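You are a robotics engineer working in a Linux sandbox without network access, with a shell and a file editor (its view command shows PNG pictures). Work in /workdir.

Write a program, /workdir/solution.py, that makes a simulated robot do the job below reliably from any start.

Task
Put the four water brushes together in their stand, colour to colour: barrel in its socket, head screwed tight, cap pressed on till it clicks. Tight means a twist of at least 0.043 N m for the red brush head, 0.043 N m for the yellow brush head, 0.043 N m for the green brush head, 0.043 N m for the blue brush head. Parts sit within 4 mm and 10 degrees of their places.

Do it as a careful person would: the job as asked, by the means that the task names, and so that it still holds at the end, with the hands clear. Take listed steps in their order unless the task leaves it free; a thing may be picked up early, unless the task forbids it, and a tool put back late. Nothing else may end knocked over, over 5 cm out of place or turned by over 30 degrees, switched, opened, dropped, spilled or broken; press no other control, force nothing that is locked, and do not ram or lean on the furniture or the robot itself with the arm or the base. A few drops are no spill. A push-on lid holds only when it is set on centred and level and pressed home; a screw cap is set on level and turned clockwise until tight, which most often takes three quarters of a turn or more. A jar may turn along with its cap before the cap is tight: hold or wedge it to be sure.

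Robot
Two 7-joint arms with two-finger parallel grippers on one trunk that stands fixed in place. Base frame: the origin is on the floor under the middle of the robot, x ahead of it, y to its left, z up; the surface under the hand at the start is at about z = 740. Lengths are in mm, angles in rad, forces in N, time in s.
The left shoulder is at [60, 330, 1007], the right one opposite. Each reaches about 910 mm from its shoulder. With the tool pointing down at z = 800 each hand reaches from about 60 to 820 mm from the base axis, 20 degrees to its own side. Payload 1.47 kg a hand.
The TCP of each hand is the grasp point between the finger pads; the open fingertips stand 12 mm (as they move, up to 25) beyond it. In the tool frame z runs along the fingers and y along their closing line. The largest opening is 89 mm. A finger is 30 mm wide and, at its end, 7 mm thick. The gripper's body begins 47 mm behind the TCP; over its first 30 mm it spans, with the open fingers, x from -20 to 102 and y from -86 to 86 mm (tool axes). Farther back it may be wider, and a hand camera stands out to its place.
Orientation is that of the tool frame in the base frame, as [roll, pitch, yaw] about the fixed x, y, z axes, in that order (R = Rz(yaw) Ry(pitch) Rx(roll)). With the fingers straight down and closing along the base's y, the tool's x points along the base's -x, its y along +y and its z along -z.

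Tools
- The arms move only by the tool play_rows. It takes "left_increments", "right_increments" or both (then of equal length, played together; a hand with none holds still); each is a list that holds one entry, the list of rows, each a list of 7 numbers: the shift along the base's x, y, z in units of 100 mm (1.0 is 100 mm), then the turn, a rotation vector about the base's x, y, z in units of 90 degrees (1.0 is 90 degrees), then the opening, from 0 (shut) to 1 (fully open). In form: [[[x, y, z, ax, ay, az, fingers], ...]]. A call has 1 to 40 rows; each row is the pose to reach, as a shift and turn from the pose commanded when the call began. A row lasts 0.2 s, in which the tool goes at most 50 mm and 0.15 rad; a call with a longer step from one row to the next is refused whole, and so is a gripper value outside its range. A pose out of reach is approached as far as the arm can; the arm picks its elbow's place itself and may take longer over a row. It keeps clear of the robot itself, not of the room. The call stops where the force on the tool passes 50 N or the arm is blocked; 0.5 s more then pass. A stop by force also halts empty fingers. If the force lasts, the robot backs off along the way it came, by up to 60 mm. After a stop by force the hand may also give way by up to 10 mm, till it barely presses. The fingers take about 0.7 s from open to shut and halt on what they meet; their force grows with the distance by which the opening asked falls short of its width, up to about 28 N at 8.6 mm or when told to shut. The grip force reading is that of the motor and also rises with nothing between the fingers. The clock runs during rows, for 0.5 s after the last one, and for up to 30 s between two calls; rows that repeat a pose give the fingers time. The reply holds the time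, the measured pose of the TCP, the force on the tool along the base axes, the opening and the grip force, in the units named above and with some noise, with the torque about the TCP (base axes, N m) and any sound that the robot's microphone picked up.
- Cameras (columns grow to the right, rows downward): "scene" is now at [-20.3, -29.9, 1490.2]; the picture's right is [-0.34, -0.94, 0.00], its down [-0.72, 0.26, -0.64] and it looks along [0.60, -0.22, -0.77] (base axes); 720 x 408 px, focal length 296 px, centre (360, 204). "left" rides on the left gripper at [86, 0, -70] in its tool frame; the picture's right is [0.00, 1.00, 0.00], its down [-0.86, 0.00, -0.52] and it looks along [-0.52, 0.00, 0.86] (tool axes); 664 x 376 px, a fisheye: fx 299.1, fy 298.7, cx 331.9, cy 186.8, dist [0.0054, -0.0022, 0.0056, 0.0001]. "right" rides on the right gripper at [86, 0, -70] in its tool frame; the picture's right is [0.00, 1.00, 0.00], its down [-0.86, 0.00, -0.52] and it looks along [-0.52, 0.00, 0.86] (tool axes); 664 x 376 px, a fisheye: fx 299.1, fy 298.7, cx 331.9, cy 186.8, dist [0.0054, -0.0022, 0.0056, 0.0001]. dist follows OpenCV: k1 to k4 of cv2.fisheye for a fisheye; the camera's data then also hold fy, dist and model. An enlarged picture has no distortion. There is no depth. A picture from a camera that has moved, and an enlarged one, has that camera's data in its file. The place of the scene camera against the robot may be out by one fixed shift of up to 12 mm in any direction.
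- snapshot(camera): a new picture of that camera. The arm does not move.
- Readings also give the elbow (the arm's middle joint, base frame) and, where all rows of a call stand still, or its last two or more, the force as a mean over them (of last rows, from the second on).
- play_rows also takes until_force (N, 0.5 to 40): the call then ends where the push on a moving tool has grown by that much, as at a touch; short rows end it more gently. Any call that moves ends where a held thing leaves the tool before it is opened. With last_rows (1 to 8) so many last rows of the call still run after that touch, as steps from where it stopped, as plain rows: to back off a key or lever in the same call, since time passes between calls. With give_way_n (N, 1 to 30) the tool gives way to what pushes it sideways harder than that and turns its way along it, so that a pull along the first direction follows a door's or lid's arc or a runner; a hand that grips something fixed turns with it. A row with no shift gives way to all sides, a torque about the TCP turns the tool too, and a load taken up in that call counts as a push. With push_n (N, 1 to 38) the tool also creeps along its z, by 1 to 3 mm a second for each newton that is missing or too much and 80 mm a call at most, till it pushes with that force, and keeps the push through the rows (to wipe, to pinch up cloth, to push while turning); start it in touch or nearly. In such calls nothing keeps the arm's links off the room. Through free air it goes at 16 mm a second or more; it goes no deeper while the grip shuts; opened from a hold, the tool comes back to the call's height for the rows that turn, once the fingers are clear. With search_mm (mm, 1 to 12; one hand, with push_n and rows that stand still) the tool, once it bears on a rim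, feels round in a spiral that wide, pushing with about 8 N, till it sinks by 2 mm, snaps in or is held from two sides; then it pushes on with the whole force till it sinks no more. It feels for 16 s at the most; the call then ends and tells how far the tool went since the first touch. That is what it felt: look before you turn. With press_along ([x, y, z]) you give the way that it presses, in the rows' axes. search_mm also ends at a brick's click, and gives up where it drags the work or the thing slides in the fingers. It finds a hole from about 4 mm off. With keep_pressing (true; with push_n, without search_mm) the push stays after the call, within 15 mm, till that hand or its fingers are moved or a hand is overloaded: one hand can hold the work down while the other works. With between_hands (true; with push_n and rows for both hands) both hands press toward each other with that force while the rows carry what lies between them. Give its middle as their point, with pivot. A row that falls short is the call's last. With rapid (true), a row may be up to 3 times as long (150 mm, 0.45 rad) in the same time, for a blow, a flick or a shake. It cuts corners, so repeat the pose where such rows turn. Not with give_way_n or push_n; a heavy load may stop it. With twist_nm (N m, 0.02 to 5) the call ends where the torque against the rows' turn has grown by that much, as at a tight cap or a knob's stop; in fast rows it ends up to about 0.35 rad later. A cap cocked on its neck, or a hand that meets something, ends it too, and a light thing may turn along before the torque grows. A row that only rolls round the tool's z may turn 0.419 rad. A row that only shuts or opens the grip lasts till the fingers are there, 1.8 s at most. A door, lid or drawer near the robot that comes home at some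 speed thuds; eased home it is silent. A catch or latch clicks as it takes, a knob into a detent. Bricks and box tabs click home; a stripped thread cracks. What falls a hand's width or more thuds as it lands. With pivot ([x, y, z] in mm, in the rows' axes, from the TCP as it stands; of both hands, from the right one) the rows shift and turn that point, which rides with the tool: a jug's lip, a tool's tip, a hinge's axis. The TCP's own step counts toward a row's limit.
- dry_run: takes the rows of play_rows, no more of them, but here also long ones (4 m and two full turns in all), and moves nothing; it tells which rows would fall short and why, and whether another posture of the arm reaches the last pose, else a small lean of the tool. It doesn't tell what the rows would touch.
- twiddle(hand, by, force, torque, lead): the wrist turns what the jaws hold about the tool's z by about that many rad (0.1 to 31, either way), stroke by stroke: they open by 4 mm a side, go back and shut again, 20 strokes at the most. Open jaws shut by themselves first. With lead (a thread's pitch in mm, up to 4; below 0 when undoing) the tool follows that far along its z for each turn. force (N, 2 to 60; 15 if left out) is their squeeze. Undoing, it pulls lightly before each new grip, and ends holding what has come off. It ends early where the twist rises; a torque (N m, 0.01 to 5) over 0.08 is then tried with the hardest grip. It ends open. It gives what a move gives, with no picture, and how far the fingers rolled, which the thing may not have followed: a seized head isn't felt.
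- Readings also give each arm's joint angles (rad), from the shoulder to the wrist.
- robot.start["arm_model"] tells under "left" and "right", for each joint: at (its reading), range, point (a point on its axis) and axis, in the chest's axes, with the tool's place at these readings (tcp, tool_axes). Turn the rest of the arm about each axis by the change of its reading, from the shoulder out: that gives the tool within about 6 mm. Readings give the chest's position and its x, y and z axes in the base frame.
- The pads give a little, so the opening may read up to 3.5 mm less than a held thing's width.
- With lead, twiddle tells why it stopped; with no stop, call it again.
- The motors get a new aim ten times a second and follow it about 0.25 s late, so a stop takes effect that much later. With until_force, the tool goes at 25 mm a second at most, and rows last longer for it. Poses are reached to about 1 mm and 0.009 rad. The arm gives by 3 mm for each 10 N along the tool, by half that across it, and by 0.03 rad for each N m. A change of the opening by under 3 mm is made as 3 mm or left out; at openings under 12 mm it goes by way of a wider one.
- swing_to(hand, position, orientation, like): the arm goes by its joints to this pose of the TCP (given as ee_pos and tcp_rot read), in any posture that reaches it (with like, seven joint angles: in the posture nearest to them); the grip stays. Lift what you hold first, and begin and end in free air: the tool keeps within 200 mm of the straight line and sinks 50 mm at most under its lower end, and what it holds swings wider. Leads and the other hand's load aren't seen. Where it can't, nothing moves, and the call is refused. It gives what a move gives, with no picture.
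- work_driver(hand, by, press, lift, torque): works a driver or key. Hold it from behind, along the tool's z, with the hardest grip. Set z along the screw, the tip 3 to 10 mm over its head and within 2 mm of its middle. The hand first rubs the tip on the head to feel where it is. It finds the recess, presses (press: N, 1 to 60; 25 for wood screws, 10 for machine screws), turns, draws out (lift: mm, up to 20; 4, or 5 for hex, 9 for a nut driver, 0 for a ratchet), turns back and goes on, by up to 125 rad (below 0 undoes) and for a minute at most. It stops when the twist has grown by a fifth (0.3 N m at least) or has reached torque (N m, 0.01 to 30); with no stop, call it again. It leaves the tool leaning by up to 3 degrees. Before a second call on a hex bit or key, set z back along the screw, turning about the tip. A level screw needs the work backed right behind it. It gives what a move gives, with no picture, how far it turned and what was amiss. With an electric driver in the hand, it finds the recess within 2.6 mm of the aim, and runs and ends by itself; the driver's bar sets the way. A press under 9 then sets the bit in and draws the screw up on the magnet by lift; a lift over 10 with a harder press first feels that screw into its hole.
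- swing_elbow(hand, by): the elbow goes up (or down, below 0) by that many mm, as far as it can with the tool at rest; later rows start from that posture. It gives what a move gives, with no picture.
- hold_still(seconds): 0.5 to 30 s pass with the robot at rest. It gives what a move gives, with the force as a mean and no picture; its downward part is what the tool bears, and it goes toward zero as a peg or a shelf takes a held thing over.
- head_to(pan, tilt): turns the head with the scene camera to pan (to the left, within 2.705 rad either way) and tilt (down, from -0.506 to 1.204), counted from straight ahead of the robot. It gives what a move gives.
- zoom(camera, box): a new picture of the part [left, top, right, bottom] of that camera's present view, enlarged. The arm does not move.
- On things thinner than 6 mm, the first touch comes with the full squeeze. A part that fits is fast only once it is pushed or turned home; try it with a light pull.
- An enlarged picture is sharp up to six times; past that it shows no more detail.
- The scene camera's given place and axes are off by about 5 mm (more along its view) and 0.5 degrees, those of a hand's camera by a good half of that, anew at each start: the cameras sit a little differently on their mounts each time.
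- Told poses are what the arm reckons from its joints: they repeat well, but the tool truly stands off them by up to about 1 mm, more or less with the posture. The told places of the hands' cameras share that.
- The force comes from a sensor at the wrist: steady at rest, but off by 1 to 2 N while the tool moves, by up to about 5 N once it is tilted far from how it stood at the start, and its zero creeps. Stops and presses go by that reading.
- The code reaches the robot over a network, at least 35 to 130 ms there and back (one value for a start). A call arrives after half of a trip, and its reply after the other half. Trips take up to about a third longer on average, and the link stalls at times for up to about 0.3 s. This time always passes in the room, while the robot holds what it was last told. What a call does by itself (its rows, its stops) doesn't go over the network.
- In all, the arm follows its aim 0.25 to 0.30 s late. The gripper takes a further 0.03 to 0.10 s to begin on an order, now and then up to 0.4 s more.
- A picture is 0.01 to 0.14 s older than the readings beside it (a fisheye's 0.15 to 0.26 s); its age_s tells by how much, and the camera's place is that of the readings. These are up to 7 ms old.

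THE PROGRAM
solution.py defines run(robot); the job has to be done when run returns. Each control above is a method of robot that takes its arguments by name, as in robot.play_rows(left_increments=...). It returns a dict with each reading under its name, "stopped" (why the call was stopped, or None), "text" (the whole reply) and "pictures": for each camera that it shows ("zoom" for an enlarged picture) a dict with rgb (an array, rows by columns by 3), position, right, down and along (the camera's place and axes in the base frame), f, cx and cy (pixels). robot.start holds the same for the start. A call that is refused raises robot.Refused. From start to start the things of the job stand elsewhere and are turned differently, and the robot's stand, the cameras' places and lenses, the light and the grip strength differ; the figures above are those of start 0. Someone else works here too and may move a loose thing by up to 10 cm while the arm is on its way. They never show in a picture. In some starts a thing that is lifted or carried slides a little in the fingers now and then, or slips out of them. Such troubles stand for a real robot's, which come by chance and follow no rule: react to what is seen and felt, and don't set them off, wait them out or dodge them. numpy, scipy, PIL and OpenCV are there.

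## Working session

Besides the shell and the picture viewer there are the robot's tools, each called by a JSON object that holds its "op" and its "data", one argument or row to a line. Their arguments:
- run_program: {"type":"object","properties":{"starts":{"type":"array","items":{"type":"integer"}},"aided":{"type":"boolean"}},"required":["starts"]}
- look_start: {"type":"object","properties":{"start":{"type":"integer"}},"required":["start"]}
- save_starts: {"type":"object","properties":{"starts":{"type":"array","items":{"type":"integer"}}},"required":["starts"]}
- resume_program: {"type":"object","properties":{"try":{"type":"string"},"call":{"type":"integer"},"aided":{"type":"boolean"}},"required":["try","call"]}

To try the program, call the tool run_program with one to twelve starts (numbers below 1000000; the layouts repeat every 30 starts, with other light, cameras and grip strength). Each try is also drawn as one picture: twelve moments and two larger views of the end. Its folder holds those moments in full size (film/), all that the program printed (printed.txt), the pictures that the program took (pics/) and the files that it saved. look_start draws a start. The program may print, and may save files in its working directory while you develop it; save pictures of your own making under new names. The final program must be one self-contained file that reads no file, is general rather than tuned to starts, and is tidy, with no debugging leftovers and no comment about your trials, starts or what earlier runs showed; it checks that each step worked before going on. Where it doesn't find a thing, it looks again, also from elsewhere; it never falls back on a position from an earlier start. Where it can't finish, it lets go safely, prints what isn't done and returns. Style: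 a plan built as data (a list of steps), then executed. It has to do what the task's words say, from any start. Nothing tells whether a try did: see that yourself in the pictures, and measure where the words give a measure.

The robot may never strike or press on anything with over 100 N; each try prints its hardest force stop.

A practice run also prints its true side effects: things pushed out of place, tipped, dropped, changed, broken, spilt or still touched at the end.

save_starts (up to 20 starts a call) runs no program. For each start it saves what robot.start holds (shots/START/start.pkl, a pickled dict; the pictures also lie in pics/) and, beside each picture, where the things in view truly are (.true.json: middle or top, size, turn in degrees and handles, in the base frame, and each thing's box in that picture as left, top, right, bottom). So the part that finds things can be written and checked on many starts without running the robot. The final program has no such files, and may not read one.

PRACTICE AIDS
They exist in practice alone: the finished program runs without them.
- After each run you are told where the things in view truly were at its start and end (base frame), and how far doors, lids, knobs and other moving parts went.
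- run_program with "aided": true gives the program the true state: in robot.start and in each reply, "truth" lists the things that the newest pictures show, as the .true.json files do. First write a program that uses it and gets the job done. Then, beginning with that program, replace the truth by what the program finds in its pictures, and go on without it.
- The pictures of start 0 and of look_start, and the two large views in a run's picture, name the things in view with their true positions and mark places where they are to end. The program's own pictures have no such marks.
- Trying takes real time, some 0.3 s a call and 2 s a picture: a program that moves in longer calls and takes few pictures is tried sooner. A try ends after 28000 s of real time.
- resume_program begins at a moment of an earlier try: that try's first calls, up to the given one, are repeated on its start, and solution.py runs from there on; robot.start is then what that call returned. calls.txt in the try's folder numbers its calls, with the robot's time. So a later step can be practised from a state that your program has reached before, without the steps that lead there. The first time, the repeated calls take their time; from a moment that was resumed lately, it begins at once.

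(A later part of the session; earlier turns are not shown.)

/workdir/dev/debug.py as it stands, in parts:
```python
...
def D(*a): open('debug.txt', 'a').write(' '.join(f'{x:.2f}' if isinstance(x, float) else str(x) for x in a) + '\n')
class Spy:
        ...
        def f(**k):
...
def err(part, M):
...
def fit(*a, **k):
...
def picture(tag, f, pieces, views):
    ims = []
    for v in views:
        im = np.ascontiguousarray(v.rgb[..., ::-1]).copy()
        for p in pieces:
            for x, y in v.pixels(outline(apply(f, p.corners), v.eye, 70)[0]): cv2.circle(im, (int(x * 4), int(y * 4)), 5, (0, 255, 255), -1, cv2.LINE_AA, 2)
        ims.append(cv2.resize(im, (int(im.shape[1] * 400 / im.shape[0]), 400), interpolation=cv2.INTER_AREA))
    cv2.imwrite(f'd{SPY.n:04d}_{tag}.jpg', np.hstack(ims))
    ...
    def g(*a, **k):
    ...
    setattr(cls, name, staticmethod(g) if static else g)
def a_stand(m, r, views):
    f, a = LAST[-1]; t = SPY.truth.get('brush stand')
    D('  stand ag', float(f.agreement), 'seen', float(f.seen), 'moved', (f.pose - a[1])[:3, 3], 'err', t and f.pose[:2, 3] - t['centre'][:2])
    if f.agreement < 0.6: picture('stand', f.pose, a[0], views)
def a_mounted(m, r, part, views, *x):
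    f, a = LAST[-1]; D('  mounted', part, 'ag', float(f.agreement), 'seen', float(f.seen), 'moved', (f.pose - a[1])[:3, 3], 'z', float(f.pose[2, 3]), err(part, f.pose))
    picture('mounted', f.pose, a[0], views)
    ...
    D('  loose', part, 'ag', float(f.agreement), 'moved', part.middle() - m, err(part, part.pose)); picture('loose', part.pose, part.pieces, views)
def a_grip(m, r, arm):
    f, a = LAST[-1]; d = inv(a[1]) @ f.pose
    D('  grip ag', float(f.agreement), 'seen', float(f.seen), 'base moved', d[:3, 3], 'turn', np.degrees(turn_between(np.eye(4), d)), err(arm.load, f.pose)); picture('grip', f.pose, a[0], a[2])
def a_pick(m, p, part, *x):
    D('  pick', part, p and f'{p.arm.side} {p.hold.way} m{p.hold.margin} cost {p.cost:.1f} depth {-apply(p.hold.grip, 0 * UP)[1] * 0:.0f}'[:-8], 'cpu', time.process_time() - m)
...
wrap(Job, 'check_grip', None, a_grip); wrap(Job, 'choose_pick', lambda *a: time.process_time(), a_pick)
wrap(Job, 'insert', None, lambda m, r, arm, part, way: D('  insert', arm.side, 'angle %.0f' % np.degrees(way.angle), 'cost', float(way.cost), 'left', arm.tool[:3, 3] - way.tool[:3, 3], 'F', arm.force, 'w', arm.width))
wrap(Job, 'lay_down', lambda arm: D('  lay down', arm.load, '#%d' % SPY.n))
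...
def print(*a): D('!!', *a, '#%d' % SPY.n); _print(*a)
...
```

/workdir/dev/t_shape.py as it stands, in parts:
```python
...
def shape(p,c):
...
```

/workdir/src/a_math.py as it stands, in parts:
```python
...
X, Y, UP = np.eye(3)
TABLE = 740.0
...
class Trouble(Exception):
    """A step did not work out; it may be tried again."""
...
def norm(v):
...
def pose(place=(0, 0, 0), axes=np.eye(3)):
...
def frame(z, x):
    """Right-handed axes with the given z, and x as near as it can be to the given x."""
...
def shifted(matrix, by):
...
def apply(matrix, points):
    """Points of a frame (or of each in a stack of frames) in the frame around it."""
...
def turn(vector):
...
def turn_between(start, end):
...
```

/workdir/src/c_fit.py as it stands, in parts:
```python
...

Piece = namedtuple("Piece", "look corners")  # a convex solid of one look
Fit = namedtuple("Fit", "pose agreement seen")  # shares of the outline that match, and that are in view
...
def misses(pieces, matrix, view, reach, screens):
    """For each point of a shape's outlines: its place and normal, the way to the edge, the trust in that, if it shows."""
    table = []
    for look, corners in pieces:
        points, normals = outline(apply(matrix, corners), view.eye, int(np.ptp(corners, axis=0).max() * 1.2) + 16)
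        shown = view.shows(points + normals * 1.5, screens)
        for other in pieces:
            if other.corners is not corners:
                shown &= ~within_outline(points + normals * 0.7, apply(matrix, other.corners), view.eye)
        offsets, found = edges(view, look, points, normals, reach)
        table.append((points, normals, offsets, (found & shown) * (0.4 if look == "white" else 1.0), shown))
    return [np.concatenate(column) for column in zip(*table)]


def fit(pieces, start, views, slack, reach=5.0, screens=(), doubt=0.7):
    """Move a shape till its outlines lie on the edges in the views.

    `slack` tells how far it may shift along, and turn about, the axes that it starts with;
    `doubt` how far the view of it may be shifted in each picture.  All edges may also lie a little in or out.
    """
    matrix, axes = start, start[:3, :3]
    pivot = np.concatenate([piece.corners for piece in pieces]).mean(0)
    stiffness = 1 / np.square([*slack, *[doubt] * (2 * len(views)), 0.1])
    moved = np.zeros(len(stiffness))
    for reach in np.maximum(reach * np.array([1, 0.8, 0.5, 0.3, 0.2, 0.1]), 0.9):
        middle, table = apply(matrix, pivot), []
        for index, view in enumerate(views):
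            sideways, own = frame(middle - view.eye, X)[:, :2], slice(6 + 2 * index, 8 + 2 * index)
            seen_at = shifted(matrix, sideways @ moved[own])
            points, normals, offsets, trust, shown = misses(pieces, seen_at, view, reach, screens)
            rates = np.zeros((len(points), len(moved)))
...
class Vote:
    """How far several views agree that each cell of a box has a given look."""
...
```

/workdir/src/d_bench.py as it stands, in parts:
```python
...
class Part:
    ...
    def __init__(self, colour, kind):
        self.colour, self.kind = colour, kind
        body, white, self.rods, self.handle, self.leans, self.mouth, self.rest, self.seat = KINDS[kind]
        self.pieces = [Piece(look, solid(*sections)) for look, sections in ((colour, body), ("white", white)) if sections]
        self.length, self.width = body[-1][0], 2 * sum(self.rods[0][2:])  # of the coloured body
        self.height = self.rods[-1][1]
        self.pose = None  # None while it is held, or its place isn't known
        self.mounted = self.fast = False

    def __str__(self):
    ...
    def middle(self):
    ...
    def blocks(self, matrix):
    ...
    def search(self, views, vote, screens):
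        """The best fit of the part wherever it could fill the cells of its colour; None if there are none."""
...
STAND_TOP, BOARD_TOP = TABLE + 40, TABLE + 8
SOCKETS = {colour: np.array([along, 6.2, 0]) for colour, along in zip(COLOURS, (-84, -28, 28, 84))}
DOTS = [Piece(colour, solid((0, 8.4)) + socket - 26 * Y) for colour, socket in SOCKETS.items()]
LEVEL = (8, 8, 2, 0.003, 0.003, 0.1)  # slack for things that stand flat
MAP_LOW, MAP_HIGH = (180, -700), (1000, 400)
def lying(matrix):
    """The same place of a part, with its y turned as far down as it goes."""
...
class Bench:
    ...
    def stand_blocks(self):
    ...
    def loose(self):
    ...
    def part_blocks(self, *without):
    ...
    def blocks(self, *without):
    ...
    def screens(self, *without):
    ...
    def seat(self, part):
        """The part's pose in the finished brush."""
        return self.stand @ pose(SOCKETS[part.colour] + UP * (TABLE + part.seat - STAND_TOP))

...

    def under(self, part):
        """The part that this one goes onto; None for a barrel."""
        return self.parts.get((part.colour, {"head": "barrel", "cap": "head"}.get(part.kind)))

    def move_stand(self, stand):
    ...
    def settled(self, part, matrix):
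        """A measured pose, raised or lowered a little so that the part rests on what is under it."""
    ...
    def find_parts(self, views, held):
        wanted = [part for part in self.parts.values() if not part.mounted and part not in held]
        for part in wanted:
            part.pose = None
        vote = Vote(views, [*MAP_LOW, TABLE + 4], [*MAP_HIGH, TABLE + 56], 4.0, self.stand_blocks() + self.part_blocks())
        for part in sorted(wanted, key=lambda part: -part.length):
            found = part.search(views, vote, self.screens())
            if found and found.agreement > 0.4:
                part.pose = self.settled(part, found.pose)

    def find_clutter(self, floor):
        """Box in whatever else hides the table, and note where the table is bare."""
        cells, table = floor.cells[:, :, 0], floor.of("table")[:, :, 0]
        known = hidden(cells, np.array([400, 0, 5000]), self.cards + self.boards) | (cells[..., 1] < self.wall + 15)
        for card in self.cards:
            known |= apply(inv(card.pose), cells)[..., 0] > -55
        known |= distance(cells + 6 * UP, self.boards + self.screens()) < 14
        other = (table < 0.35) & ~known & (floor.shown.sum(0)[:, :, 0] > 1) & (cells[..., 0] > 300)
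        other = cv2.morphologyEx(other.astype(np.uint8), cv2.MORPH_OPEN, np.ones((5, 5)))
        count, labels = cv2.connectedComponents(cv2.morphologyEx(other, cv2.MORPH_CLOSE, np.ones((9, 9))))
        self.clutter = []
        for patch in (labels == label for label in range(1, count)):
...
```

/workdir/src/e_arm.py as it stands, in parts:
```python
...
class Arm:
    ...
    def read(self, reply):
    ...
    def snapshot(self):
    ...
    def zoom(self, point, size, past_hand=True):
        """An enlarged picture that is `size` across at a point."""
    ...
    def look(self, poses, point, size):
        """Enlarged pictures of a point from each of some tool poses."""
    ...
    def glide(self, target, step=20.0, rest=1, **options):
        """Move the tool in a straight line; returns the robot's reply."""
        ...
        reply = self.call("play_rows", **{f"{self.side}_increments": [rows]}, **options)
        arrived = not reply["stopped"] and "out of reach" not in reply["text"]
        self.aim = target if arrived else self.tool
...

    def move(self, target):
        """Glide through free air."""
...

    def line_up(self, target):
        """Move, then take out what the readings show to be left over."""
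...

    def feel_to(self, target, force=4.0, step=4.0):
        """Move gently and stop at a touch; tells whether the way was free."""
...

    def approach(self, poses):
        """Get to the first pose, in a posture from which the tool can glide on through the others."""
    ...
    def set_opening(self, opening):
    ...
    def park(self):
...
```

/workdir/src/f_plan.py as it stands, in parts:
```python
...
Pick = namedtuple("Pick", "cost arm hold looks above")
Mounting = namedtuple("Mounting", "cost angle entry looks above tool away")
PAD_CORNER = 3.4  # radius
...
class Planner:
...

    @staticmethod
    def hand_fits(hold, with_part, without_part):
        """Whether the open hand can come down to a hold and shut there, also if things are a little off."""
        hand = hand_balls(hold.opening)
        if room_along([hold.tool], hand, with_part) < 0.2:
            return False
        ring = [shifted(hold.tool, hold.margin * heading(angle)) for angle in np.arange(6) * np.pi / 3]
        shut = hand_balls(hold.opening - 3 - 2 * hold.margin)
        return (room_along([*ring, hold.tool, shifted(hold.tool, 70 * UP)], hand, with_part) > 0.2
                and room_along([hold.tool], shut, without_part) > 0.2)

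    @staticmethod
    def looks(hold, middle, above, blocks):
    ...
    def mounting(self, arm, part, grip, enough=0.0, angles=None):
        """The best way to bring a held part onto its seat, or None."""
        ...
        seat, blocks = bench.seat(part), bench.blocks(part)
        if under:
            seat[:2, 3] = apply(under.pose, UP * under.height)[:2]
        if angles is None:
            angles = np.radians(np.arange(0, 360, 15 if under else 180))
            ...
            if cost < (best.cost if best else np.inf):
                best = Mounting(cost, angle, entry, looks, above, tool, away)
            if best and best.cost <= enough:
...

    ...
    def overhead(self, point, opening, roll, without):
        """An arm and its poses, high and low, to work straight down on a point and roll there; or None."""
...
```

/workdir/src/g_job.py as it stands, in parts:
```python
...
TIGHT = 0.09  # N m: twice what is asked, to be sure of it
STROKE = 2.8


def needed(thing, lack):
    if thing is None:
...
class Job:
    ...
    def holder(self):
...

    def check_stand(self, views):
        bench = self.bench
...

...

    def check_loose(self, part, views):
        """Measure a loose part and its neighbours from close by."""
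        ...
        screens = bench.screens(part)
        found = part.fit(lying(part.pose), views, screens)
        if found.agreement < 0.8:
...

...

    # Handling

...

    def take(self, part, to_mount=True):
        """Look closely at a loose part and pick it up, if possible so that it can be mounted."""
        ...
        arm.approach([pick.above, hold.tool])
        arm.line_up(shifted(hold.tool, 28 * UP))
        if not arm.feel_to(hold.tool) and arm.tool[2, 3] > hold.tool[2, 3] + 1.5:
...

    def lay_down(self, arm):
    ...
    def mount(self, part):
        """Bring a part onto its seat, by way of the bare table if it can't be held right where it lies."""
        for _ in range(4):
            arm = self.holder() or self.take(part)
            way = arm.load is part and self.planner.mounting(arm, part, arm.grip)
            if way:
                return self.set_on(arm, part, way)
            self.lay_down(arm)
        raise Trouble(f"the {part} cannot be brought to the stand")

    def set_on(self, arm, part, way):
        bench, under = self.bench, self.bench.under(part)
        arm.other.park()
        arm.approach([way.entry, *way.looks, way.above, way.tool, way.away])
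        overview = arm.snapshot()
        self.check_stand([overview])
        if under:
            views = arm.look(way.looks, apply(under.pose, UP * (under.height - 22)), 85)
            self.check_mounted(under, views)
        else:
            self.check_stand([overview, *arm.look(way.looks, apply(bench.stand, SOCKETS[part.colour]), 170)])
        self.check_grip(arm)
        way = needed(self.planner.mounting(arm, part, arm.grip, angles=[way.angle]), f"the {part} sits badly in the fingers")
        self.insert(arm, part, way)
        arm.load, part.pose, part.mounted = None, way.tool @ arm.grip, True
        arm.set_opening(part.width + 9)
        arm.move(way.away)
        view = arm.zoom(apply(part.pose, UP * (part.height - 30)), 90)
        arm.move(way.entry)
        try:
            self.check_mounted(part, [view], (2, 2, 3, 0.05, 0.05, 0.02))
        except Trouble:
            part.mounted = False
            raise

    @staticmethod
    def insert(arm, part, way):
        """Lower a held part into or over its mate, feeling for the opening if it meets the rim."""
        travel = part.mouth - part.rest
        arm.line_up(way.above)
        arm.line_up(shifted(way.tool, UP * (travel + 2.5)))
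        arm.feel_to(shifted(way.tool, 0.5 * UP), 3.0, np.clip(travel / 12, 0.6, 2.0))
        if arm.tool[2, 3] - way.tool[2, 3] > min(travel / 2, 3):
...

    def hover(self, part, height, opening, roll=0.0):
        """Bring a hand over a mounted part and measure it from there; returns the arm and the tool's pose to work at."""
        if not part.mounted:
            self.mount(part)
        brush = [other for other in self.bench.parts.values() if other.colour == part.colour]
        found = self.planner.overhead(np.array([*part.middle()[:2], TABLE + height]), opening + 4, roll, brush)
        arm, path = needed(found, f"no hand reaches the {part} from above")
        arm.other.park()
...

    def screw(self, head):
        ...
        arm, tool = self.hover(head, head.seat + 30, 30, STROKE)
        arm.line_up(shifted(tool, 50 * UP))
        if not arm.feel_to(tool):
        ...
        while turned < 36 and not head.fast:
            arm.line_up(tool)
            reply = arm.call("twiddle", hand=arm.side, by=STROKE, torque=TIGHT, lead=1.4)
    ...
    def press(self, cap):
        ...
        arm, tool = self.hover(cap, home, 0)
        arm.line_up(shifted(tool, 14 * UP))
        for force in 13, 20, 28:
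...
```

```bash
cd /workdir; cut -c1-150 runs/026_start0/debug.txt | grep -v '^ *File\|^    [a-z~]\|~~' | tail -32; echo; cut -c1-150 runs/026_start9/debug.txt | grep -v '^ *File\|^    [a-z~]\|~~' | sed -n '/set on the red head/,$p'
```

```text
   #111 play_rows stopped in row 6 (right hand): the force on the tool changed  
   search: ['the right tool went since the first touch: [-1.3, 0.4, -0.4]']
  insert right angle 0 cost 2.82 left [-0.9  0.3 -1.5] F [-2.   0.9 10. ] w 20.00
  mounted green barrel ag 0.82 seen 0.62 moved [ 0.1 -0.8 -0.9] z 747.14 err [-0.1  0.9 -0.4] tilt 0/0
stand the blue barrel #116 t 195.70
  pick blue barrel right (45, 0, 0, 0, 2) m4.5 cost 5.8  cpu 0.46
  loose blue barrel ag 0.92 moved [0.2 0.7 0.1] err [-0.7  1.8  0.1] tilt 90/90
  pick blue barrel right (45, 0, 0, 0, 2) m4.5 cost 5.7  cpu 0.47
   REFUSED swing_to it found no way there; nothing moved
   REFUSED swing_to it found no way there; nothing moved
  stand ag 0.65 seen 0.84 moved [ 1.1 -0.2 -0.6] err [1.2 2. ]
  stand ag 0.59 seen 0.54 moved [ 0.5  0.8 -1.1] err [1.7 2.7]
  grip ag 0.54 seen 0.54 base moved [-1.3  1.4 -1.6] turn [ 1.2  1.  -0. ] err [ 0.4  0.4 -1.3] tilt 1/0
   #149 play_rows stopped in row 6 (right hand): the force on the tool changed  
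   search: ['the right tool went since the first touch: [-4.0, -0.5, -1.8]']
  insert right angle 0 cost 1.44 left [-4.7 -1.2 -2.9] F [ 4.1 -4.8 11. ] w 20.00
!! stand the blue barrel: the right hand did not get where it was sent #152
 survey #153
  missing [] [(array([ 1.7, -1.4,  3.2]), True), (array([ 1.5, -1.3,  3.2]), True)]
  pick blue barrel right (45, 0, -30, 0, 0) m4.5 cost 2.5  cpu 0.59
  loose blue barrel ag 0.68 moved [0. 0. 0.] err [-0.2 -0.1  0.5] tilt 0/0
!! stand the blue barrel: the blue barrel is not where it was #182
 survey #183
  missing [] [(array([ 1.7, -1.4,  3.2]), True), (array([ 1.5, -1.3,  3.2]), True)]
  pick blue barrel right (45, 0, 30, 0, 1) m4.5 cost 2.9  cpu 0.61
  loose blue barrel ag 0.66 moved [ 3.  -0.7 -0.9] err [ 2.3 -0.5 -0.5] tilt 5/0
  pick blue barrel right (55, 0, 0, 0, 0) m4.5 cost 3.2  cpu 0.44
  stand ag 0.56 seen 0.74 moved [ 0.5 -0.2 -0. ] err [ -6.8 -84.1]
Traceback (most recent call last):
ValueError: matmul: Input operand 1 does not have enough dimensions (has 0, gufunc core with signature (n?,k),(k,m?)->(n?,m?) requires 1)

end calls 217 pics 58 wall 187.89 cpu 49.84

set on the red head #168 t 260.00
  pick red head left (0, 0, 0, 0, 0) m4.5 cost 0.5  cpu 0.39
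  loose red head ag 0.97 moved [-0.2 -0.8  0.2] err [-1.2  0.   0.4] tilt 93/93
  pick red head left (0, 0, 0, 0, 0) m4.5 cost 0.6  cpu 0.45
  lay down red head #182
   #186 play_rows stopped in row 8 (left hand): the force on the tool changed   
  pick red head left (45, 0, 0, 0, 0) m4.5 cost 0.5  cpu 0.31
  loose red head ag 0.91 moved [-0.3 -1.1  1.2] err [0.4 1.  0.4] tilt 103/103
  pick red head left (38, 0, 0, 0, 0) m4.5 cost 1.2  cpu 0.33
  stand ag 0.45 seen 0.60 moved [-1.6  0.4 -0.7] err [-2.3 -0.1]
  mounted red barrel ag 0.71 seen 0.56 moved [0.8 1.3 1.4] z 747.02 err [-0.2  0.5 -0.5] tilt 1/0
  grip ag 0.42 seen 0.44 base moved [-0.   0.4  0.2] turn [ 1.5  0.  -0. ] err [-0.1  0.7  0.2] tilt 2/0
  insert left angle 240 cost 0.33 left [-0.2  0.1 -0. ] F [-0.5 -1.7 -1.1] w 16.70
  mounted red head ag 0.57 seen 0.82 moved [-0.2 -0.4 -0.1] z 847.59 err [-0.   0.5  0.1] tilt 0/0
screw the red head tight #216 t 332.80
  stand ag 0.46 seen 0.72 moved [ 0.8  0.1 -0.3] err [-1.5  0. ]
  mounted red head ag 0.41 seen 0.63 moved [-1.2 -0.5  0. ] z 847.60 err [-0.5  0.1  0.1] tilt 0/0
   #246 twiddle the twist at the wrist rose to the torque asked for  
  twiddled left 18.85 maxF 0.54 z 873.50 room 1.30
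set on the yellow head #247 t 451.50
  pick yellow head right (45, 0, 0, 0, 0) m4.5 cost 0.6  cpu 0.40
  loose yellow head ag 0.89 moved [-0.6  0.6  0.5] err [-0.5  1.9 -0.5] tilt 102/103
  pick yellow head right (38, 0, 0, 0, 0) m4.5 cost 0.9  cpu 0.29
  stand ag 0.62 seen 0.85 moved [ 1.6 -2.9 -3.4] err [ 0.1 -2.9]
  mounted yellow barrel ag 0.73 seen 0.56 moved [-1.4  2.3  0.2] z 745.67 err [ 0.  -0.8 -1.8] tilt 0/0
  grip ag 0.39 seen 0.53 base moved [-0.   0.9  0.5] turn [3.3 0.1 0. ] err [ 1.9 -0.8 -0.4] tilt 3/1
   #277 play_rows stopped in row 10 (right hand): the force on the tool change  
   search: ['the right tool went since the first touch: [-2.3, -1.4, -3.4]']
  insert right angle 345 cost 0.62 left [-1.1 -1.  -1. ] F [ 1.3 -0.8  9.1] w 16.70
!! set on the yellow head: the right hand did not get where it was sent #280
 survey #281
  missing [] [(array([-1.9,  0.3,  4.1]), True), (array([ 0.5,  1.9, -4.4]), True)]
  pick yellow head left (45, 0, -150, 0, 0) m4.5 cost 0.6  cpu 0.41
  loose yellow head ag 0.64 moved [ 2.5 -1.9  0.1] err [0.4 1.5 0.3] tilt 0/0
  pick yellow head left (45, 0, -150, 0, 0) m4.5 cost 0.9  cpu 0.32
   REFUSED swing_to it found no way there; nothing moved
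   REFUSED swing_to it found no way there; nothing moved
   REFUSED swing_to it found no way there; nothing moved
   REFUSED swing_to it found no way there; nothing moved
   REFUSED swing_to it found no way there; nothing moved
  stand ag 0.50 seen 0.38 moved [-0.3  0.2 -5.1] err [12.  28.5]
Traceback (most recent call last):
ValueError: matmul: Input operand 1 does not have enough dimensions (has 0, gufunc core with signature (n?,k),(k,m?)->(n?,m?) requires 1)

end calls 329 pics 66 wall 249.32 cpu 35.54
```

```bash
cd /workdir/runs/026_start9; ls d*.jpg | tr '\n' ' '; python3 - <<'E'
import cv2,glob,numpy as np
fs=[f for f in sorted(glob.glob('d*.jpg')) if 140<int(f[1:5])<280 and 'loose' not in f]
ims=[cv2.imread(f) for f in fs]
def pack(ims,W=2400):
    rows=[[]]
    for i in ims:
        if sum(j.shape[1] for j in rows[-1])+i.shape[1]>W: rows.append([])
        rows[-1].append(i)
    return np.vstack([np.pad(np.hstack(r),((0,0),(0,W-sum(j.shape[1] for j in r)),(0,0))) for r in rows])
cv2.imwrite('/workdir/pics/m1.png',cv2.resize(pack(ims),None,fx=0.7,fy=0.7,interpolation=cv2.INTER_AREA)); print(fs)
E
```

```text
d0033_loose.jpg d0051_grip.jpg d0062_mounted.jpg d0071_loose.jpg d0088_grip.jpg d0100_mounted.jpg d0109_loose.jpg d0127_grip.jpg d0136_mounted.jpg d0145_loose.jpg d0161_grip.jpg d0168_mounted.jpg d0176_loose.jpg d0194_loose.jpg d0202_stand.jpg d0206_mounted.jpg d0207_grip.jpg d0216_mounted.jpg d0219_stand.jpg d0220_mounted.jpg d0257_loose.jpg d0272_mounted.jpg d0273_grip.jpg d0314_loose.jpg d0329_stand.jpg ['d0161_grip.jpg', 'd0168_mounted.jpg', 'd0202_stand.jpg', 'd0206_mounted.jpg', 'd0207_grip.jpg', 'd0216_mounted.jpg', 'd0219_stand.jpg', 'd0220_mounted.jpg', 'd0272_mounted.jpg', 'd0273_grip.jpg']
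```

View /workdir/pics/m1.png

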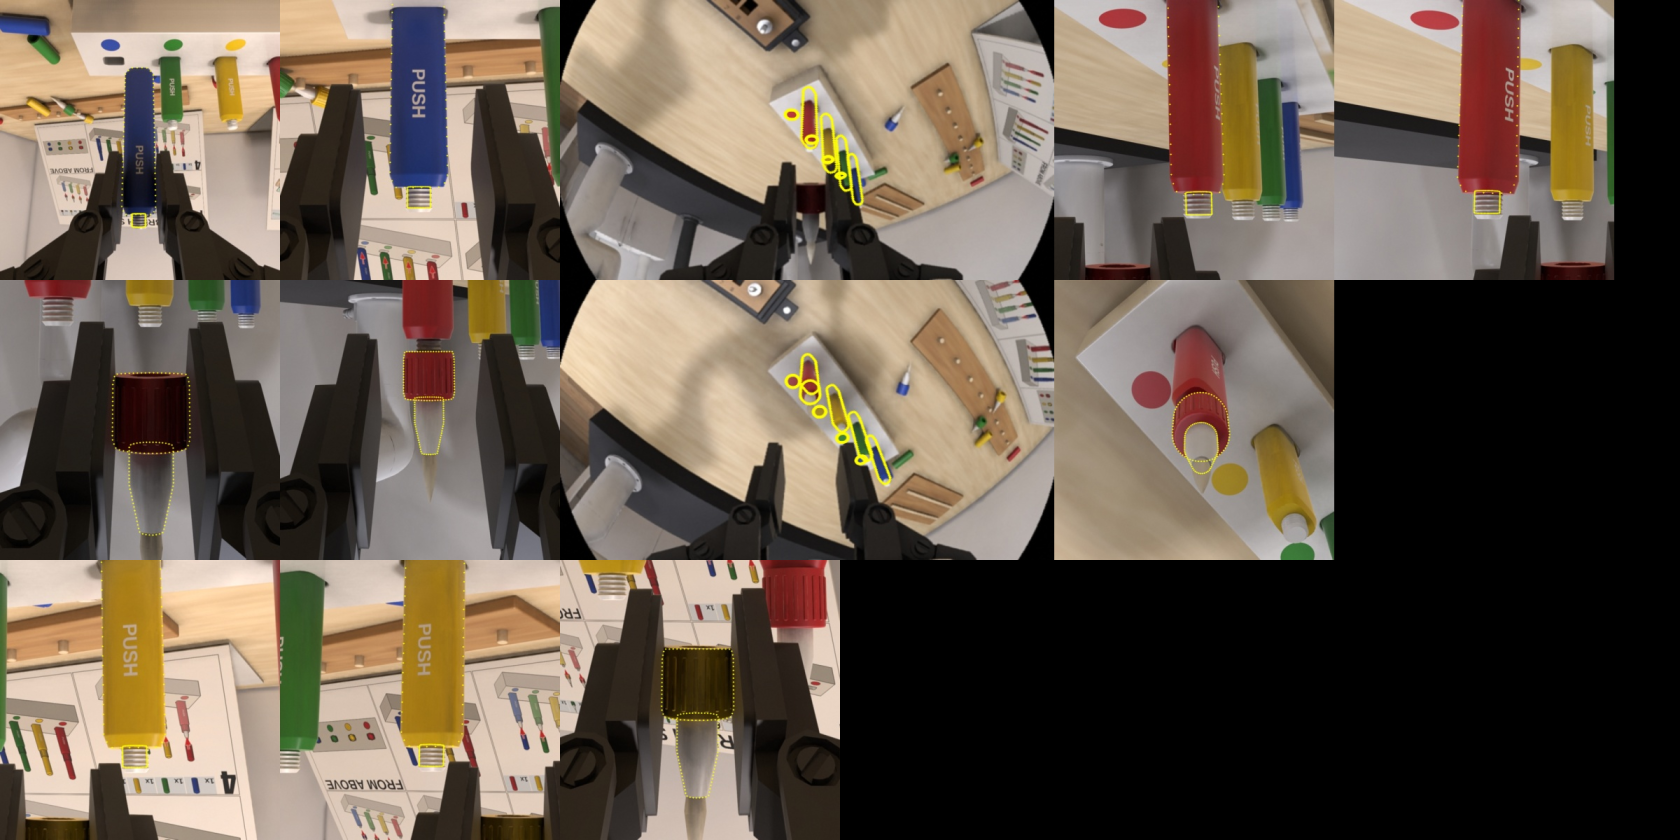

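```bash
cd /workdir; cat > solution.py <<'E'
import numpy as np
def run(robot):
    def show(t,r): print(t,r['right_ee_pos'],r['right_tcp_rot'],r['right_contact_force'],r['right_gripper_width'],r['stopped'],'reach' in r['text'])
    show('start',robot.start)
    rows=lambda d,g,n=3:[[[*d,0,0,0,g]]*n]
    show('search',robot.play_rows(right_increments=rows([0,0,0],0),push_n=8,search_mm=4,press_along=[0,0,-1]))
    show('still',robot.play_rows(right_increments=rows([0,0,0],0)))
    show('open',robot.play_rows(right_increments=rows([0,0,0],0.3)))
    show('still',robot.play_rows(right_increments=rows([0,0,0],0.3)))
    show('back',robot.play_rows(right_increments=rows([-.1,-.2,.08],0.3)))
E
sed -n 272,281p runs/026_start9/calls.txt | tr '\n' ';'
```

```text
272 485.7 s zoom;273 485.8 s zoom;274 487.3 s play_rows;275 488.3 s play_rows;276 489.3 s play_rows;277 492.0 s play_rows;278 509.2 s play_rows;279 511.0 s play_rows;280 512.2 s play_rows;281 514.9 s play_rows;
```

{"op": "resume_program", "data": {
  "try": "026_start9",
  "call": 277,
  "aided": true
}}

```text
start 9: the program ran to its end; ended at 515 s after 5 calls; force stops 0; side effects: none; picture: runs/027_start9/film.png
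truly, at the start (base frame, mm): brush stand middle [546.0, 44.0, 760.0], turned -102.0 degrees; red brush barrel middle [500.0, -331.0, 764.0], turned -79.0 degrees; yellow brush barrel middle [480.0, -229.0, 764.0], turned -79.0 degrees; green brush barrel middle [510.0, -382.0, 764.0], turned -79.0 degrees; blue brush barrel middle [490.0, -280.0, 764.0], turned -79.0 degrees; red brush head middle [652.0, 79.0, 748.0], turned 122.0 degrees; red brush cap middle [755.0, -402.0, 748.0], turned -84.0 degrees; yellow brush head middle [759.0, -184.0, 755.0], turned -171.0 degrees; yellow brush cap middle [695.0, -241.0, 753.0], turned 124.0 degrees; green brush head middle [697.0, -193.0, 752.0], turned -155.0 degrees; green brush cap middle [545.0, -126.0, 747.0], turned -91.0 degrees; blue brush head middle [646.0, 1.0, 748.0], turned 30.0 degrees; blue brush cap middle [507.0, -121.0, 747.0], turned -21.0 degrees; stamp frame middle [605.0, 323.0, 774.0], turned -90.0 degrees; barrel board middle [494.0, -305.0, 748.0], turned -79.0 degrees; thumb nut middle [730.0, 303.0, 756.0], turned 90.0 degrees
truly, at the end (base frame, mm): brush stand middle [546.0, 44.0, 760.0], turned -102.0 degrees; red brush barrel middle [568.0, 125.0, 799.0], turned -106.0 degrees; yellow brush barrel middle [557.0, 71.0, 799.0], turned -102.0 degrees; green brush barrel middle [546.0, 16.0, 799.0], turned -102.0 degrees; blue brush barrel middle [534.0, -39.0, 799.0], turned -102.0 degrees; red brush head middle [568.0, 125.0, 868.0], turned 53.0 degrees; red brush cap middle [755.0, -402.0, 748.0], turned -84.0 degrees; yellow brush head middle [478.0, 82.0, 746.0], turned 94.0 degrees; yellow brush cap middle [695.0, -241.0, 753.0], turned 124.0 degrees; green brush head middle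 [697.0, -193.0, 752.0], turned -155.0 degrees; green brush cap middle [545.0, -126.0, 747.0], turned -91.0 degrees; blue brush head middle [646.0, 1.0, 748.0], turned 30.0 degrees; blue brush cap middle [507.0, -121.0, 747.0], turned -21.0 degrees; stamp frame middle [605.0, 323.0, 774.0], turned -90.0 degrees; peg board middle [736.0, -156.0, 749.0], turned -86.0 degrees; thumb nut middle [730.0, 303.0, 756.0], turned 90.0 degrees
start [537.3, 80.8, 865.5] [-3.136, 0.85, 2.674] [0.4, -0.1, 0.9] 17.3 stopped in row 10 (right hand): the force on the tool changed by as much as was asked; the commanded pose now lies on the row's line, as far along as the tool got False
search [538.8, 80.7, 865.0] [-3.141, 0.861, 2.665] [0.4, 0.2, 6.7] 17.3 None False
still [539.2, 80.8, 865.0] [3.134, 0.859, 2.658] [0.5, -0.1, 7.4] 17.3 None False
open [539.2, 80.8, 865.3] [3.134, 0.859, 2.658] [0.5, 0.3, -0.2] 27.2 None False
still [539.2, 80.8, 865.3] [3.134, 0.859, 2.658] [0.4, 0.3, -0.3] 27.2 None False
back [528.2, 59.6, 867.3] [-3.141, 0.852, 2.672] [0.4, -0.2, -0.1] 27.2 None False
```

```bash
cd /workdir; python3 - <<'E'
def edit(p,*pairs):
    s=open(p).read()
    for a,b in zip(pairs[::2],pairs[1::2]):
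        if isinstance(a,tuple): i=s.index(a[0]); j=s.index(a[1],i); s=s[:i]+b+s[j:]
        else: assert s.count(a)==1,(p,a,s.count(a)); s=s.replace(a,b)
    open(p,'w').write(s)
open('dev/ed.py','w').write('''def edit(p,*pairs):
    p='/workdir/'+p; s=open(p).read()
    for a,b in zip(pairs[::2],pairs[1::2]):
        if isinstance(a,tuple): i=s.index(a[0]); j=s.index(a[1],i); s=s[:i]+b+s[j:]
        else: assert s.count(a)==1,(p,a,s.count(a)); s=s.replace(a,b)
    open(p,'w').write(s)
''')
edit('src/c_fit.py',
'# a convex solid of one look','# a convex solid of one look; with no look it only hides edges',
'    for look, corners in pieces:\n        points, normals = outline','    for look, corners in (piece for piece in pieces if piece.look):\n        points, normals = outline',
'for piece in pieces]).mean(0)','for piece in pieces if piece.look]).mean(0)',
'*[doubt] * (2 * len(views))','*np.repeat(doubt * np.ones(len(views)), 2)')
edit('src/d_bench.py',
('        """The part\'s pose in the finished brush."""','    def under('),
'''        """The part's pose in the finished brush: on the part under it as last measured, else on the stand."""
        seat, under = self.stand @ pose(SOCKETS[part.colour] + UP * (TABLE + part.seat - STAND_TOP)), self.under(part)
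        if under and under.mounted:
            seat[:3, 3] = apply(under.pose, UP * (part.rest - under.seat)) + UP * (part.seat - part.rest)
        return seat

    def landmarks(self):
        """The stand's dots and what shows of the parts in it, as pieces in its frame."""
        return DOTS + [Piece(part.colour, np.maximum(apply(inv(self.stand) @ part.pose, part.pieces[0].corners), [-999, -999, 0]))
                       for part in self.parts.values() if part.mounted]

    def brush(self, part):
        return [other for other in self.parts.values() if other.colour == part.colour]

''',
'self.mounted = self.fast = False','self.mounted = self.fast = False\n        self.missed = False  # it was left in the stand, but not seen there at the last look',
('        wanted = [part for part in self.parts.values() if not part.mounted','    def find_clutter'),
'''        wanted = [part for part in self.parts.values() if (part.missed or not part.mounted) and part not in held]
        for part in self.loose():
            part.pose = None
        vote = Vote(views, [*MAP_LOW, TABLE + 4], [*MAP_HIGH, TABLE + 56], 4.0, self.stand_blocks() + self.part_blocks())
        for part in sorted(wanted, key=lambda part: -part.length):
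            found = part.search(views, vote, self.screens())
            if found and found.agreement > (0.55 if part.mounted else 0.4):
                part.pose = self.settled(part, found.pose)
                part.mounted = part.fast = part.missed = False

''',
'LEVEL = (8, 8, 2, 0.003','LEVEL = (8, 8, 1, 0.003')
edit('src/e_arm.py',
('        arrived = not reply','    def move('),
'''        if "out of reach" in reply["text"]:
            target = self.tool
        elif reply["stopped"]:
            share = np.clip((self.tool - self.aim)[:3, 3] @ shift / (shift @ shift + 1e-6), 0, 1)
            target = pose(self.aim[:3, 3] + shift * share, turn(spin * share) @ self.aim[:3, :3])
        self.aim = target
        return reply

''',
('    def move(','    def feel_to'),
'''    def move(self, target, within=2.5, point=(0, 0, 0)):
        """Glide through free air, and take out what the readings show to be left over at a point of the tool."""
        for _ in range(3):
            stopped = self.glide(target)["stopped"]
            error = apply(target, point) - apply(self.tool, point)
            if stopped or norm(error) < within:
                break
            self.aim = shifted(target, -error)
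        else:
            self.aim = target
        if stopped or norm(error) > 5:
            raise Trouble(f"the {self.side} hand did not get where it was sent")

''')
edit('src/f_plan.py',
'''        if under:
            seat[:2, 3] = apply(under.pose, UP * under.height)[:2]
''','',
'"cost angle entry looks above tool away"','"cost angle entry looks above tool away back side"',
'Mounting(cost, angle, entry, looks, above, tool, away)','Mounting(cost, angle, entry, looks, above, tool, away, back, side)')
edit('src/g_job.py',
'STROKE = 2.8\n','''STROKE = 2.8
# Where to try a part's mate, in steps back and aside; the distance from the camera is the least certain.
GROPING = [(0, 0), (1, 0), (-1, 0), (2, 0), (-2, 0), (0.5, 1), (-0.5, -1), (-0.5, 1), (0.5, -1), (3, 0), (-3, 0)]
''',
('    def check_stand','    def check_loose'),
'''    def check_stand(self, views, doubt=0.7):
        bench = self.bench
        found = fit(bench.landmarks(), bench.stand, views, LEVEL, 6.0, doubt=doubt)
        if found.agreement < 0.35 or norm(found.pose[:3, 3] - bench.stand[:3, 3]) > 9:
            raise Trouble("the stand is not where it was")
        bench.move_stand(found.pose)

    def check_mounted(self, part, views, slack=(3, 3, 2, 0.02, 0.02, 0.02), doubt=0.25):
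        """Measure a part in the stand."""
        bench, under = self.bench, self.bench.under(part)
        behind = [Piece(None, apply(inv(part.pose) @ under.pose, under.pieces[0].corners))] if under else []
        found = fit(part.pieces + behind, part.pose, views, slack, 4.0, bench.screens(*bench.brush(part)), doubt)
        part.missed = found.agreement < 0.35
        if part.missed:
            raise Trouble(f"the {part} is not to be seen in its place")
        part.pose = found.pose

''',
'found = part.fit(lying(part.pose), views, screens)','found = part.fit(lying(part.pose), views, screens, 0.3)',
('    @staticmethod\n    def check_grip','    # Handling'),
'''    @staticmethod
    def check_grip(arm, view):
        """Measure how the held part sits in the fingers: nearly as it was, unless it has clearly slid."""
        part, guess = arm.load, arm.tool @ arm.grip
        kept = fit(part.pieces, guess, [view], (0.3, 0.4, 5, 0.015, 0.02, 0.01), 4.0, doubt=0.03)
        slid = fit(part.pieces, guess, [view], (0.3, 3, 10, 0.4, 0.02, 0.01), 9.0, doubt=0.03)
        found = slid if slid.agreement > kept.agreement + 0.12 else kept
        if found.agreement < 0.22:
            raise Trouble(f"the {part} has shifted in the fingers")
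        arm.grip = inv(arm.tool) @ found.pose

''',
'arm.line_up(shifted(hold.tool, 28 * UP))','arm.move(shifted(hold.tool, 28 * UP), 0.6)',
('        for _ in range(4):\n            arm = self.holder()','    def hover'),
'''        for _ in range(4):
            if part.mounted:
                return
            arm = self.holder() or self.take(part)
            way = arm.load is part and self.planner.mounting(arm, part, arm.grip)
            if way:
                return self.set_on(arm, part, way)
            self.lay_down(arm)
        raise Trouble(f"the {part} cannot be brought to the stand")

    def set_on(self, arm, part, way):
        """Sight the held part and its mate from both sides and from close by, join them, let go and look again."""
        bench, under = self.bench, self.bench.under(part)
        arm.other.park()
        arm.approach([way.entry, *way.looks, way.above, way.tool, way.away])
        self.check_stand([arm.snapshot()])
        mouth = apply(bench.seat(part), UP * (part.mouth - part.seat))
        size = part.length + 75
        views = arm.look(way.looks, mouth - 22 * UP * bool(under), size)
        self.check_grip(arm, arm.zoom(apply(arm.tool @ arm.grip, UP * part.length / 2), size, past_hand=False))
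        for doubt in [0.25, 0.25], [0.3, 0.3, 0.03]:
            if len(doubt) > len(views):
                arm.move(way.above)
                views.append(arm.zoom(mouth, size, past_hand=False))
                self.check_grip(arm, views[-1])
                views[-1].screens += part.blocks(arm.tool @ arm.grip)
            if under:
                self.check_mounted(under, views, doubt=doubt)
            else:
                self.check_stand(views, doubt)
            way = needed(self.planner.mounting(arm, part, arm.grip, angles=[way.angle]), f"the {part} sits badly in the fingers")
        self.insert(arm, part, way)
        arm.load, part.pose, part.mounted = None, shifted(bench.seat(part), UP * (part.rest - part.seat)), True
        arm.set_opening(part.width + 9)
        arm.move(way.away)
        view = arm.zoom(apply(part.pose, UP * (part.height - 30)), 90)
        arm.move(way.entry)
        self.check_mounted(part, [view], (1.5, 1.5, 3, 0.03, 0.03, 0.02))

    @staticmethod
    def insert(arm, part, way):
        """Lower a held part into or over its mate; where it meets the rim, lift it and try a little further on."""
        travel = part.mouth - part.rest
        step, pace = (1.5, 0.7) if travel < 5 else (3.0, 2.0)
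        for back, side in GROPING:
            low = shifted(way.tool, step * (back * way.back + side * way.side) + 0.4 * UP)
            high = shifted(low, UP * (travel + 1.8))
            arm.move(high, 0.5, arm.grip[:3, 3])
            free = arm.feel_to(low, 3.0, pace)
            if arm.tool[2, 3] < way.tool[2, 3] + travel - min(travel / 2, 4):
                return free or travel < 5 or arm.feel_to(low, 7.0, pace)
            arm.move(high)
        raise Trouble(f"the {part} would not go on")

''',
('        if not part.mounted:\n            self.mount(part)','        arm, path = needed'),
'''        self.mount(part)
        found = self.planner.overhead(np.array([*part.middle()[:2], TABLE + height]), opening + 4, roll, self.bench.brush(part))
''',
'arm.line_up(shifted(tool, 50 * UP))','arm.move(shifted(tool, 50 * UP), 0.6)',
'arm.line_up(tool)','arm.move(tool, 0.7)',
'arm.line_up(shifted(tool, 14 * UP))','arm.move(shifted(tool, 14 * UP), 1.0)')
edit('dev/debug.py',
'def a_stand(m, r, views):','def a_stand(m, r, views, *x):',
'def a_mounted(m, r, part, views, *x):','def a_mounted(m, r, part, views, *x, **k):',
('def a_grip','def a_pick'),
'''def a_grip(m, r, arm, view):
    f, a = LAST[-2]; g = LAST[-1][0]; M = arm.tool @ arm.grip; d = inv(a[1]) @ M
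    D('  grip ag', float(f.agreement), float(g.agreement), 'base moved', d[:3, 3], 'turn', np.degrees(turn_between(np.eye(4), d)), err(arm.load, M)); picture('grip', M, a[0], a[2])
''',
"        for p in pieces:\n","        for p in [p for p in pieces if p.look]:\n",
"'left', arm.tool[:3, 3] - way.tool[:3, 3]","'back/side/up', np.array([way.back, way.side, UP]) @ (arm.tool[:3, 3] - way.tool[:3, 3])")
E
cat src/*.py dev/debug.py > solution.py; python3 -c "import solution"; cat > dev/summ.py <<'E'
import sys,glob,re,numpy as np
for d in sorted(glob.glob(f'/workdir/runs/{sys.argv[1]}_start*'),key=lambda d:int(d.split('start')[1])):
    L=open(d+'/debug.txt').read().split('\n'); f=lambda pat:[float(m.group(1)) for l in L for m in [re.search(pat,l)] if m]
    mn=lambda pat:'%.2f'%min(f(pat)+[9])
    print('==',d.split('/')[-1],'min ag: stand',mn(r'stand ag (\S+)'),'mounted',mn(r'mounted.* ag (\S+)'),'loose',mn(r'loose.* ag (\S+)'),'grip',mn(r'grip ag (\S+)'),'| staged',sum('lay down' in l for l in L),'refused',sum('REFUSED' in l for l in L),'tw',f(r'twiddled \S+ (\S+)'),[l for l in L if l.startswith('end')])
    step=''; ins=[]
    for l in L:
        if l and l[0] not in ' !': step=l
        if 'insert' in l:
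            v=[float(x) for x in re.search(r'up \[(.*?)\]',l).group(1).split()]
            if 'head' in step or abs(v[0])+abs(v[1])>2 or v[2]>2: ins.append(step.split(' #')[0].split()[-1][0]+l.split()[1][0]+str(v).replace(' ',''))
        if l.startswith('!!') or 'Error' in l or 'OUT OF' in l or ('missing' in l and '[]' not in l): print('  ',l[:150])
    print('   ins',*ins)
E
```

```text
(no output)
```

{"op": "run_program", "data": {
  "starts": [0,9,4],
  "aided": true
}}

```text
start 0: the program ran to its end; ended at 1579 s after 844 calls; force stops 0; side effects: none; picture: runs/028_start0/film.png
truly, at the start (base frame, mm): brush stand middle [492.0, -121.0, 760.0], turned -99.0 degrees; red brush barrel middle [547.0, -413.0, 764.0], turned -90.0 degrees; yellow brush barrel middle [547.0, -310.0, 764.0], turned -90.0 degrees; green brush barrel middle [547.0, -465.0, 764.0], turned -90.0 degrees; blue brush barrel middle [547.0, -361.0, 764.0], turned -90.0 degrees; red brush head middle [625.0, -221.0, 748.0], turned -123.0 degrees; red brush cap middle [746.0, -410.0, 747.0], turned -62.0 degrees; yellow brush head middle [600.0, -109.0, 746.0], turned 69.0 degrees; yellow brush cap middle [635.0, -485.0, 748.0], turned -19.0 degrees; green brush head middle [719.0, -94.0, 754.0], turned 15.0 degrees; green brush cap middle [705.0, -178.0, 756.0], turned 131.0 degrees; blue brush head middle [417.0, -426.0, 748.0], turned 97.0 degrees; blue brush cap middle [750.0, -255.0, 748.0], turned -14.0 degrees; barrel board middle [545.0, -387.0, 748.0], turned -90.0 degrees; stamp frame middle [555.0, 223.0, 774.0], turned -90.0 degrees
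truly, at the end (base frame, mm): brush stand middle [492.0, -121.0, 760.0], turned -99.0 degrees; red brush barrel middle [511.0, -39.0, 799.0], turned -102.0 degrees; yellow brush barrel middle [503.0, -95.0, 799.0], turned -103.0 degrees; green brush barrel middle [494.0, -150.0, 799.0], turned -100.0 degrees; blue brush barrel middle [484.0, -205.0, 799.0], turned -99.0 degrees; red brush head middle [511.0, -39.0, 868.0], turned 137.0 degrees; red brush cap middle [511.0, -39.0, 881.0], turned 66.0 degrees; yellow brush head middle [503.0, -95.0, 868.0], turned 158.0 degrees; yellow brush cap middle [503.0, -95.0, 881.0], turned 144.0 degrees; green brush head middle [494.0, -150.0, 868.0], turned 7.0 degrees; green brush cap middle [494.0, -150.0, 881.0], turned 168.0 degrees; blue brush head middle [484.0, -205.0, 868.0], turned -84.0 degrees; blue brush cap middle [484.0, -205.0, 882.0], turned -53.0 degrees; red letter peg middle [507.0, 503.0, 762.0], turned -90.0 degrees; barrel board middle [545.0, -388.0, 748.0], turned -90.0 degrees; stamp frame middle [555.0, 223.0, 774.0], turned -90.0 degrees
set on the green head: the green barrel is not to be seen in its place
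set on the green head: the green barrel is not to be seen in its place
press the blue cap home: the blue cap did not click
press the blue cap home: the blue cap did not click
press the blue cap home: the blue cap did not click
press the blue cap home: the blue cap did not click
press the blue cap home: the blue cap did not click
press the blue cap home: the blue cap did not click
Not done: press the blue cap home

start 9: the program ran to its end; ended at 2040 s after 1172 calls; force stops 0; side effects: none; picture: runs/028_start9/film.png
truly, at the start (base frame, mm): brush stand middle [546.0, 44.0, 760.0], turned -102.0 degrees; red brush barrel middle [500.0, -331.0, 764.0], turned -79.0 degrees; yellow brush barrel middle [480.0, -229.0, 764.0], turned -79.0 degrees; green brush barrel middle [510.0, -382.0, 764.0], turned -79.0 degrees; blue brush barrel middle [490.0, -280.0, 764.0], turned -79.0 degrees; red brush head middle [652.0, 79.0, 748.0], turned 122.0 degrees; red brush cap middle [755.0, -402.0, 748.0], turned -84.0 degrees; yellow brush head middle [759.0, -184.0, 755.0], turned -171.0 degrees; yellow brush cap middle [695.0, -241.0, 753.0], turned 124.0 degrees; green brush head middle [697.0, -193.0, 752.0], turned -155.0 degrees; green brush cap middle [545.0, -126.0, 747.0], turned -91.0 degrees; blue brush head middle [646.0, 1.0, 748.0], turned 30.0 degrees; blue brush cap middle [507.0, -121.0, 747.0], turned -21.0 degrees; stamp frame middle [605.0, 323.0, 774.0], turned -90.0 degrees; barrel board middle [494.0, -305.0, 748.0], turned -79.0 degrees; thumb nut middle [730.0, 303.0, 756.0], turned 90.0 degrees
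truly, at the end (base frame, mm): brush stand middle [546.0, 44.0, 760.0], turned -102.0 degrees; red brush barrel middle [568.0, 125.0, 799.0], turned -104.0 degrees; yellow brush barrel middle [557.0, 70.0, 799.0], turned -102.0 degrees; green brush barrel middle [546.0, 16.0, 799.0], turned -102.0 degrees; blue brush barrel middle [534.0, -39.0, 799.0], turned -104.0 degrees; red brush head middle [568.0, 125.0, 868.0], turned 119.0 degrees; red brush cap middle [568.0, 125.0, 881.0], turned 138.0 degrees; yellow brush head middle [557.0, 70.0, 868.0], turned -179.0 degrees; yellow brush cap middle [557.0, 70.0, 882.0], turned -6.0 degrees; green brush head middle [338.0, 0.0, 746.0], turned 97.0 degrees; green brush cap middle [545.0, -126.0, 747.0], turned -91.0 degrees; blue brush head middle [534.0, -39.0, 868.0], turned -170.0 degrees; blue brush cap middle [534.0, -39.0, 881.0], turned -12.0 degrees; barrel board middle [493.0, -305.0, 748.0], turned -78.0 degrees
set on the green head: the green head would not go on
set on the green head: the green head would not go on
set on the green head: the green head slipped out of the fingers
set on the green head: the green head has shifted in the fingers
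set on the green head: the green head has shifted in the fingers
set on the green head: the green barrel is not to be seen in its place
set on the blue head: the blue head has shifted in the fingers
set on the blue head: the blue head has shifted in the fingers
set on the blue head: the blue head has shifted in the fingers
set on the blue head: the blue head is not to be seen in its place
press the yellow cap home: the yellow cap did not click
press the yellow cap home: the yellow cap did not click
press the yellow cap home: the yellow cap did not click
press the yellow cap home: the yellow cap did not click
press the yellow cap home: the yellow cap did not click
press the yellow cap home: the yellow cap did not click
set on the blue cap: the fingers missed the blue cap
Not done: set on the green head; screw the green head tight; press the yellow cap home; set on the green cap; press the green cap home

start 4: the program ran to its end; ended at 1171 s after 796 calls; force stops 0; side effects: none; picture: runs/028_start4/film.png
truly, at the start (base frame, mm): brush stand middle [555.0, -167.0, 760.0], turned -90.0 degrees; red brush barrel middle [421.0, -479.0, 764.0], turned -121.0 degrees; yellow brush barrel middle [475.0, -390.0, 764.0], turned -121.0 degrees; green brush barrel middle [395.0, -524.0, 764.0], turned -121.0 degrees; blue brush barrel middle [448.0, -435.0, 764.0], turned -121.0 degrees; red brush head middle [483.0, -154.0, 748.0], turned 149.0 degrees; red brush cap middle [438.0, -254.0, 747.0], turned -115.0 degrees; yellow brush head middle [641.0, -404.0, 751.0], turned -78.0 degrees; yellow brush cap middle [621.0, -54.0, 748.0], turned 66.0 degrees; green brush head middle [678.0, -203.0, 755.0], turned 123.0 degrees; green brush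 cap middle [622.0, -262.0, 748.0], turned 43.0 degrees; blue brush head middle [470.0, -284.0, 748.0], turned -84.0 degrees; blue brush cap middle [753.0, -119.0, 748.0], turned 86.0 degrees; barrel board middle [434.0, -456.0, 748.0], turned -121.0 degrees; peg board middle [685.0, -297.0, 749.0], turned -90.0 degrees; stamp frame middle [555.0, 173.0, 774.0], turned -90.0 degrees
truly, at the end (base frame, mm): brush stand middle [555.0, -167.0, 760.0], turned -90.0 degrees; red brush barrel middle [561.0, -83.0, 799.0], turned -94.0 degrees; yellow brush barrel middle [561.0, -139.0, 799.0], turned -92.0 degrees; green brush barrel middle [561.0, -195.0, 799.0], turned -90.0 degrees; blue brush barrel middle [561.0, -251.0, 799.0], turned -90.0 degrees; red brush head middle [561.0, -83.0, 868.0], turned -51.0 degrees; red brush cap middle [561.0, -83.0, 881.0], turned 135.0 degrees; yellow brush head middle [561.0, -139.0, 868.0], turned -88.0 degrees; yellow brush cap middle [561.0, -139.0, 881.0], turned -52.0 degrees; green brush head middle [363.0, -41.0, 746.0], turned 144.0 degrees; green brush cap middle [622.0, -262.0, 748.0], turned 43.0 degrees; blue brush head middle [470.0, -284.0, 748.0], turned -84.0 degrees; blue brush cap middle [753.0, -119.0, 748.0], turned 86.0 degrees; barrel board middle [434.0, -456.0, 748.0], turned -121.0 degrees; red letter peg middle [507.0, 453.0, 762.0], turned -90.0 degrees; letter rack middle [540.0, 453.0, 749.0], turned -90.0 degrees
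set on the green head: the green barrel is not to be seen in its place
set on the green head: the green barrel is not to be seen in its place
set on the green head: the green barrel is not to be seen in its place
set on the green head: the green head would not go on
set on the green head: the green barrel is not to be seen in its place
set on the green head: no free way for the right arm
set on the blue head: no free way for the right arm
set on the blue head: no free way for the right arm
set on the blue head: no free way for the right arm
set on the blue head: no free way for the right arm
set on the blue head: no free way for the right arm
set on the blue head: no free way for the right arm
Not done: set on the green head; screw the green head tight; set on the blue head; screw the blue head tight; set on the green cap; press the green cap home; set on the blue cap; press the blue cap home
```

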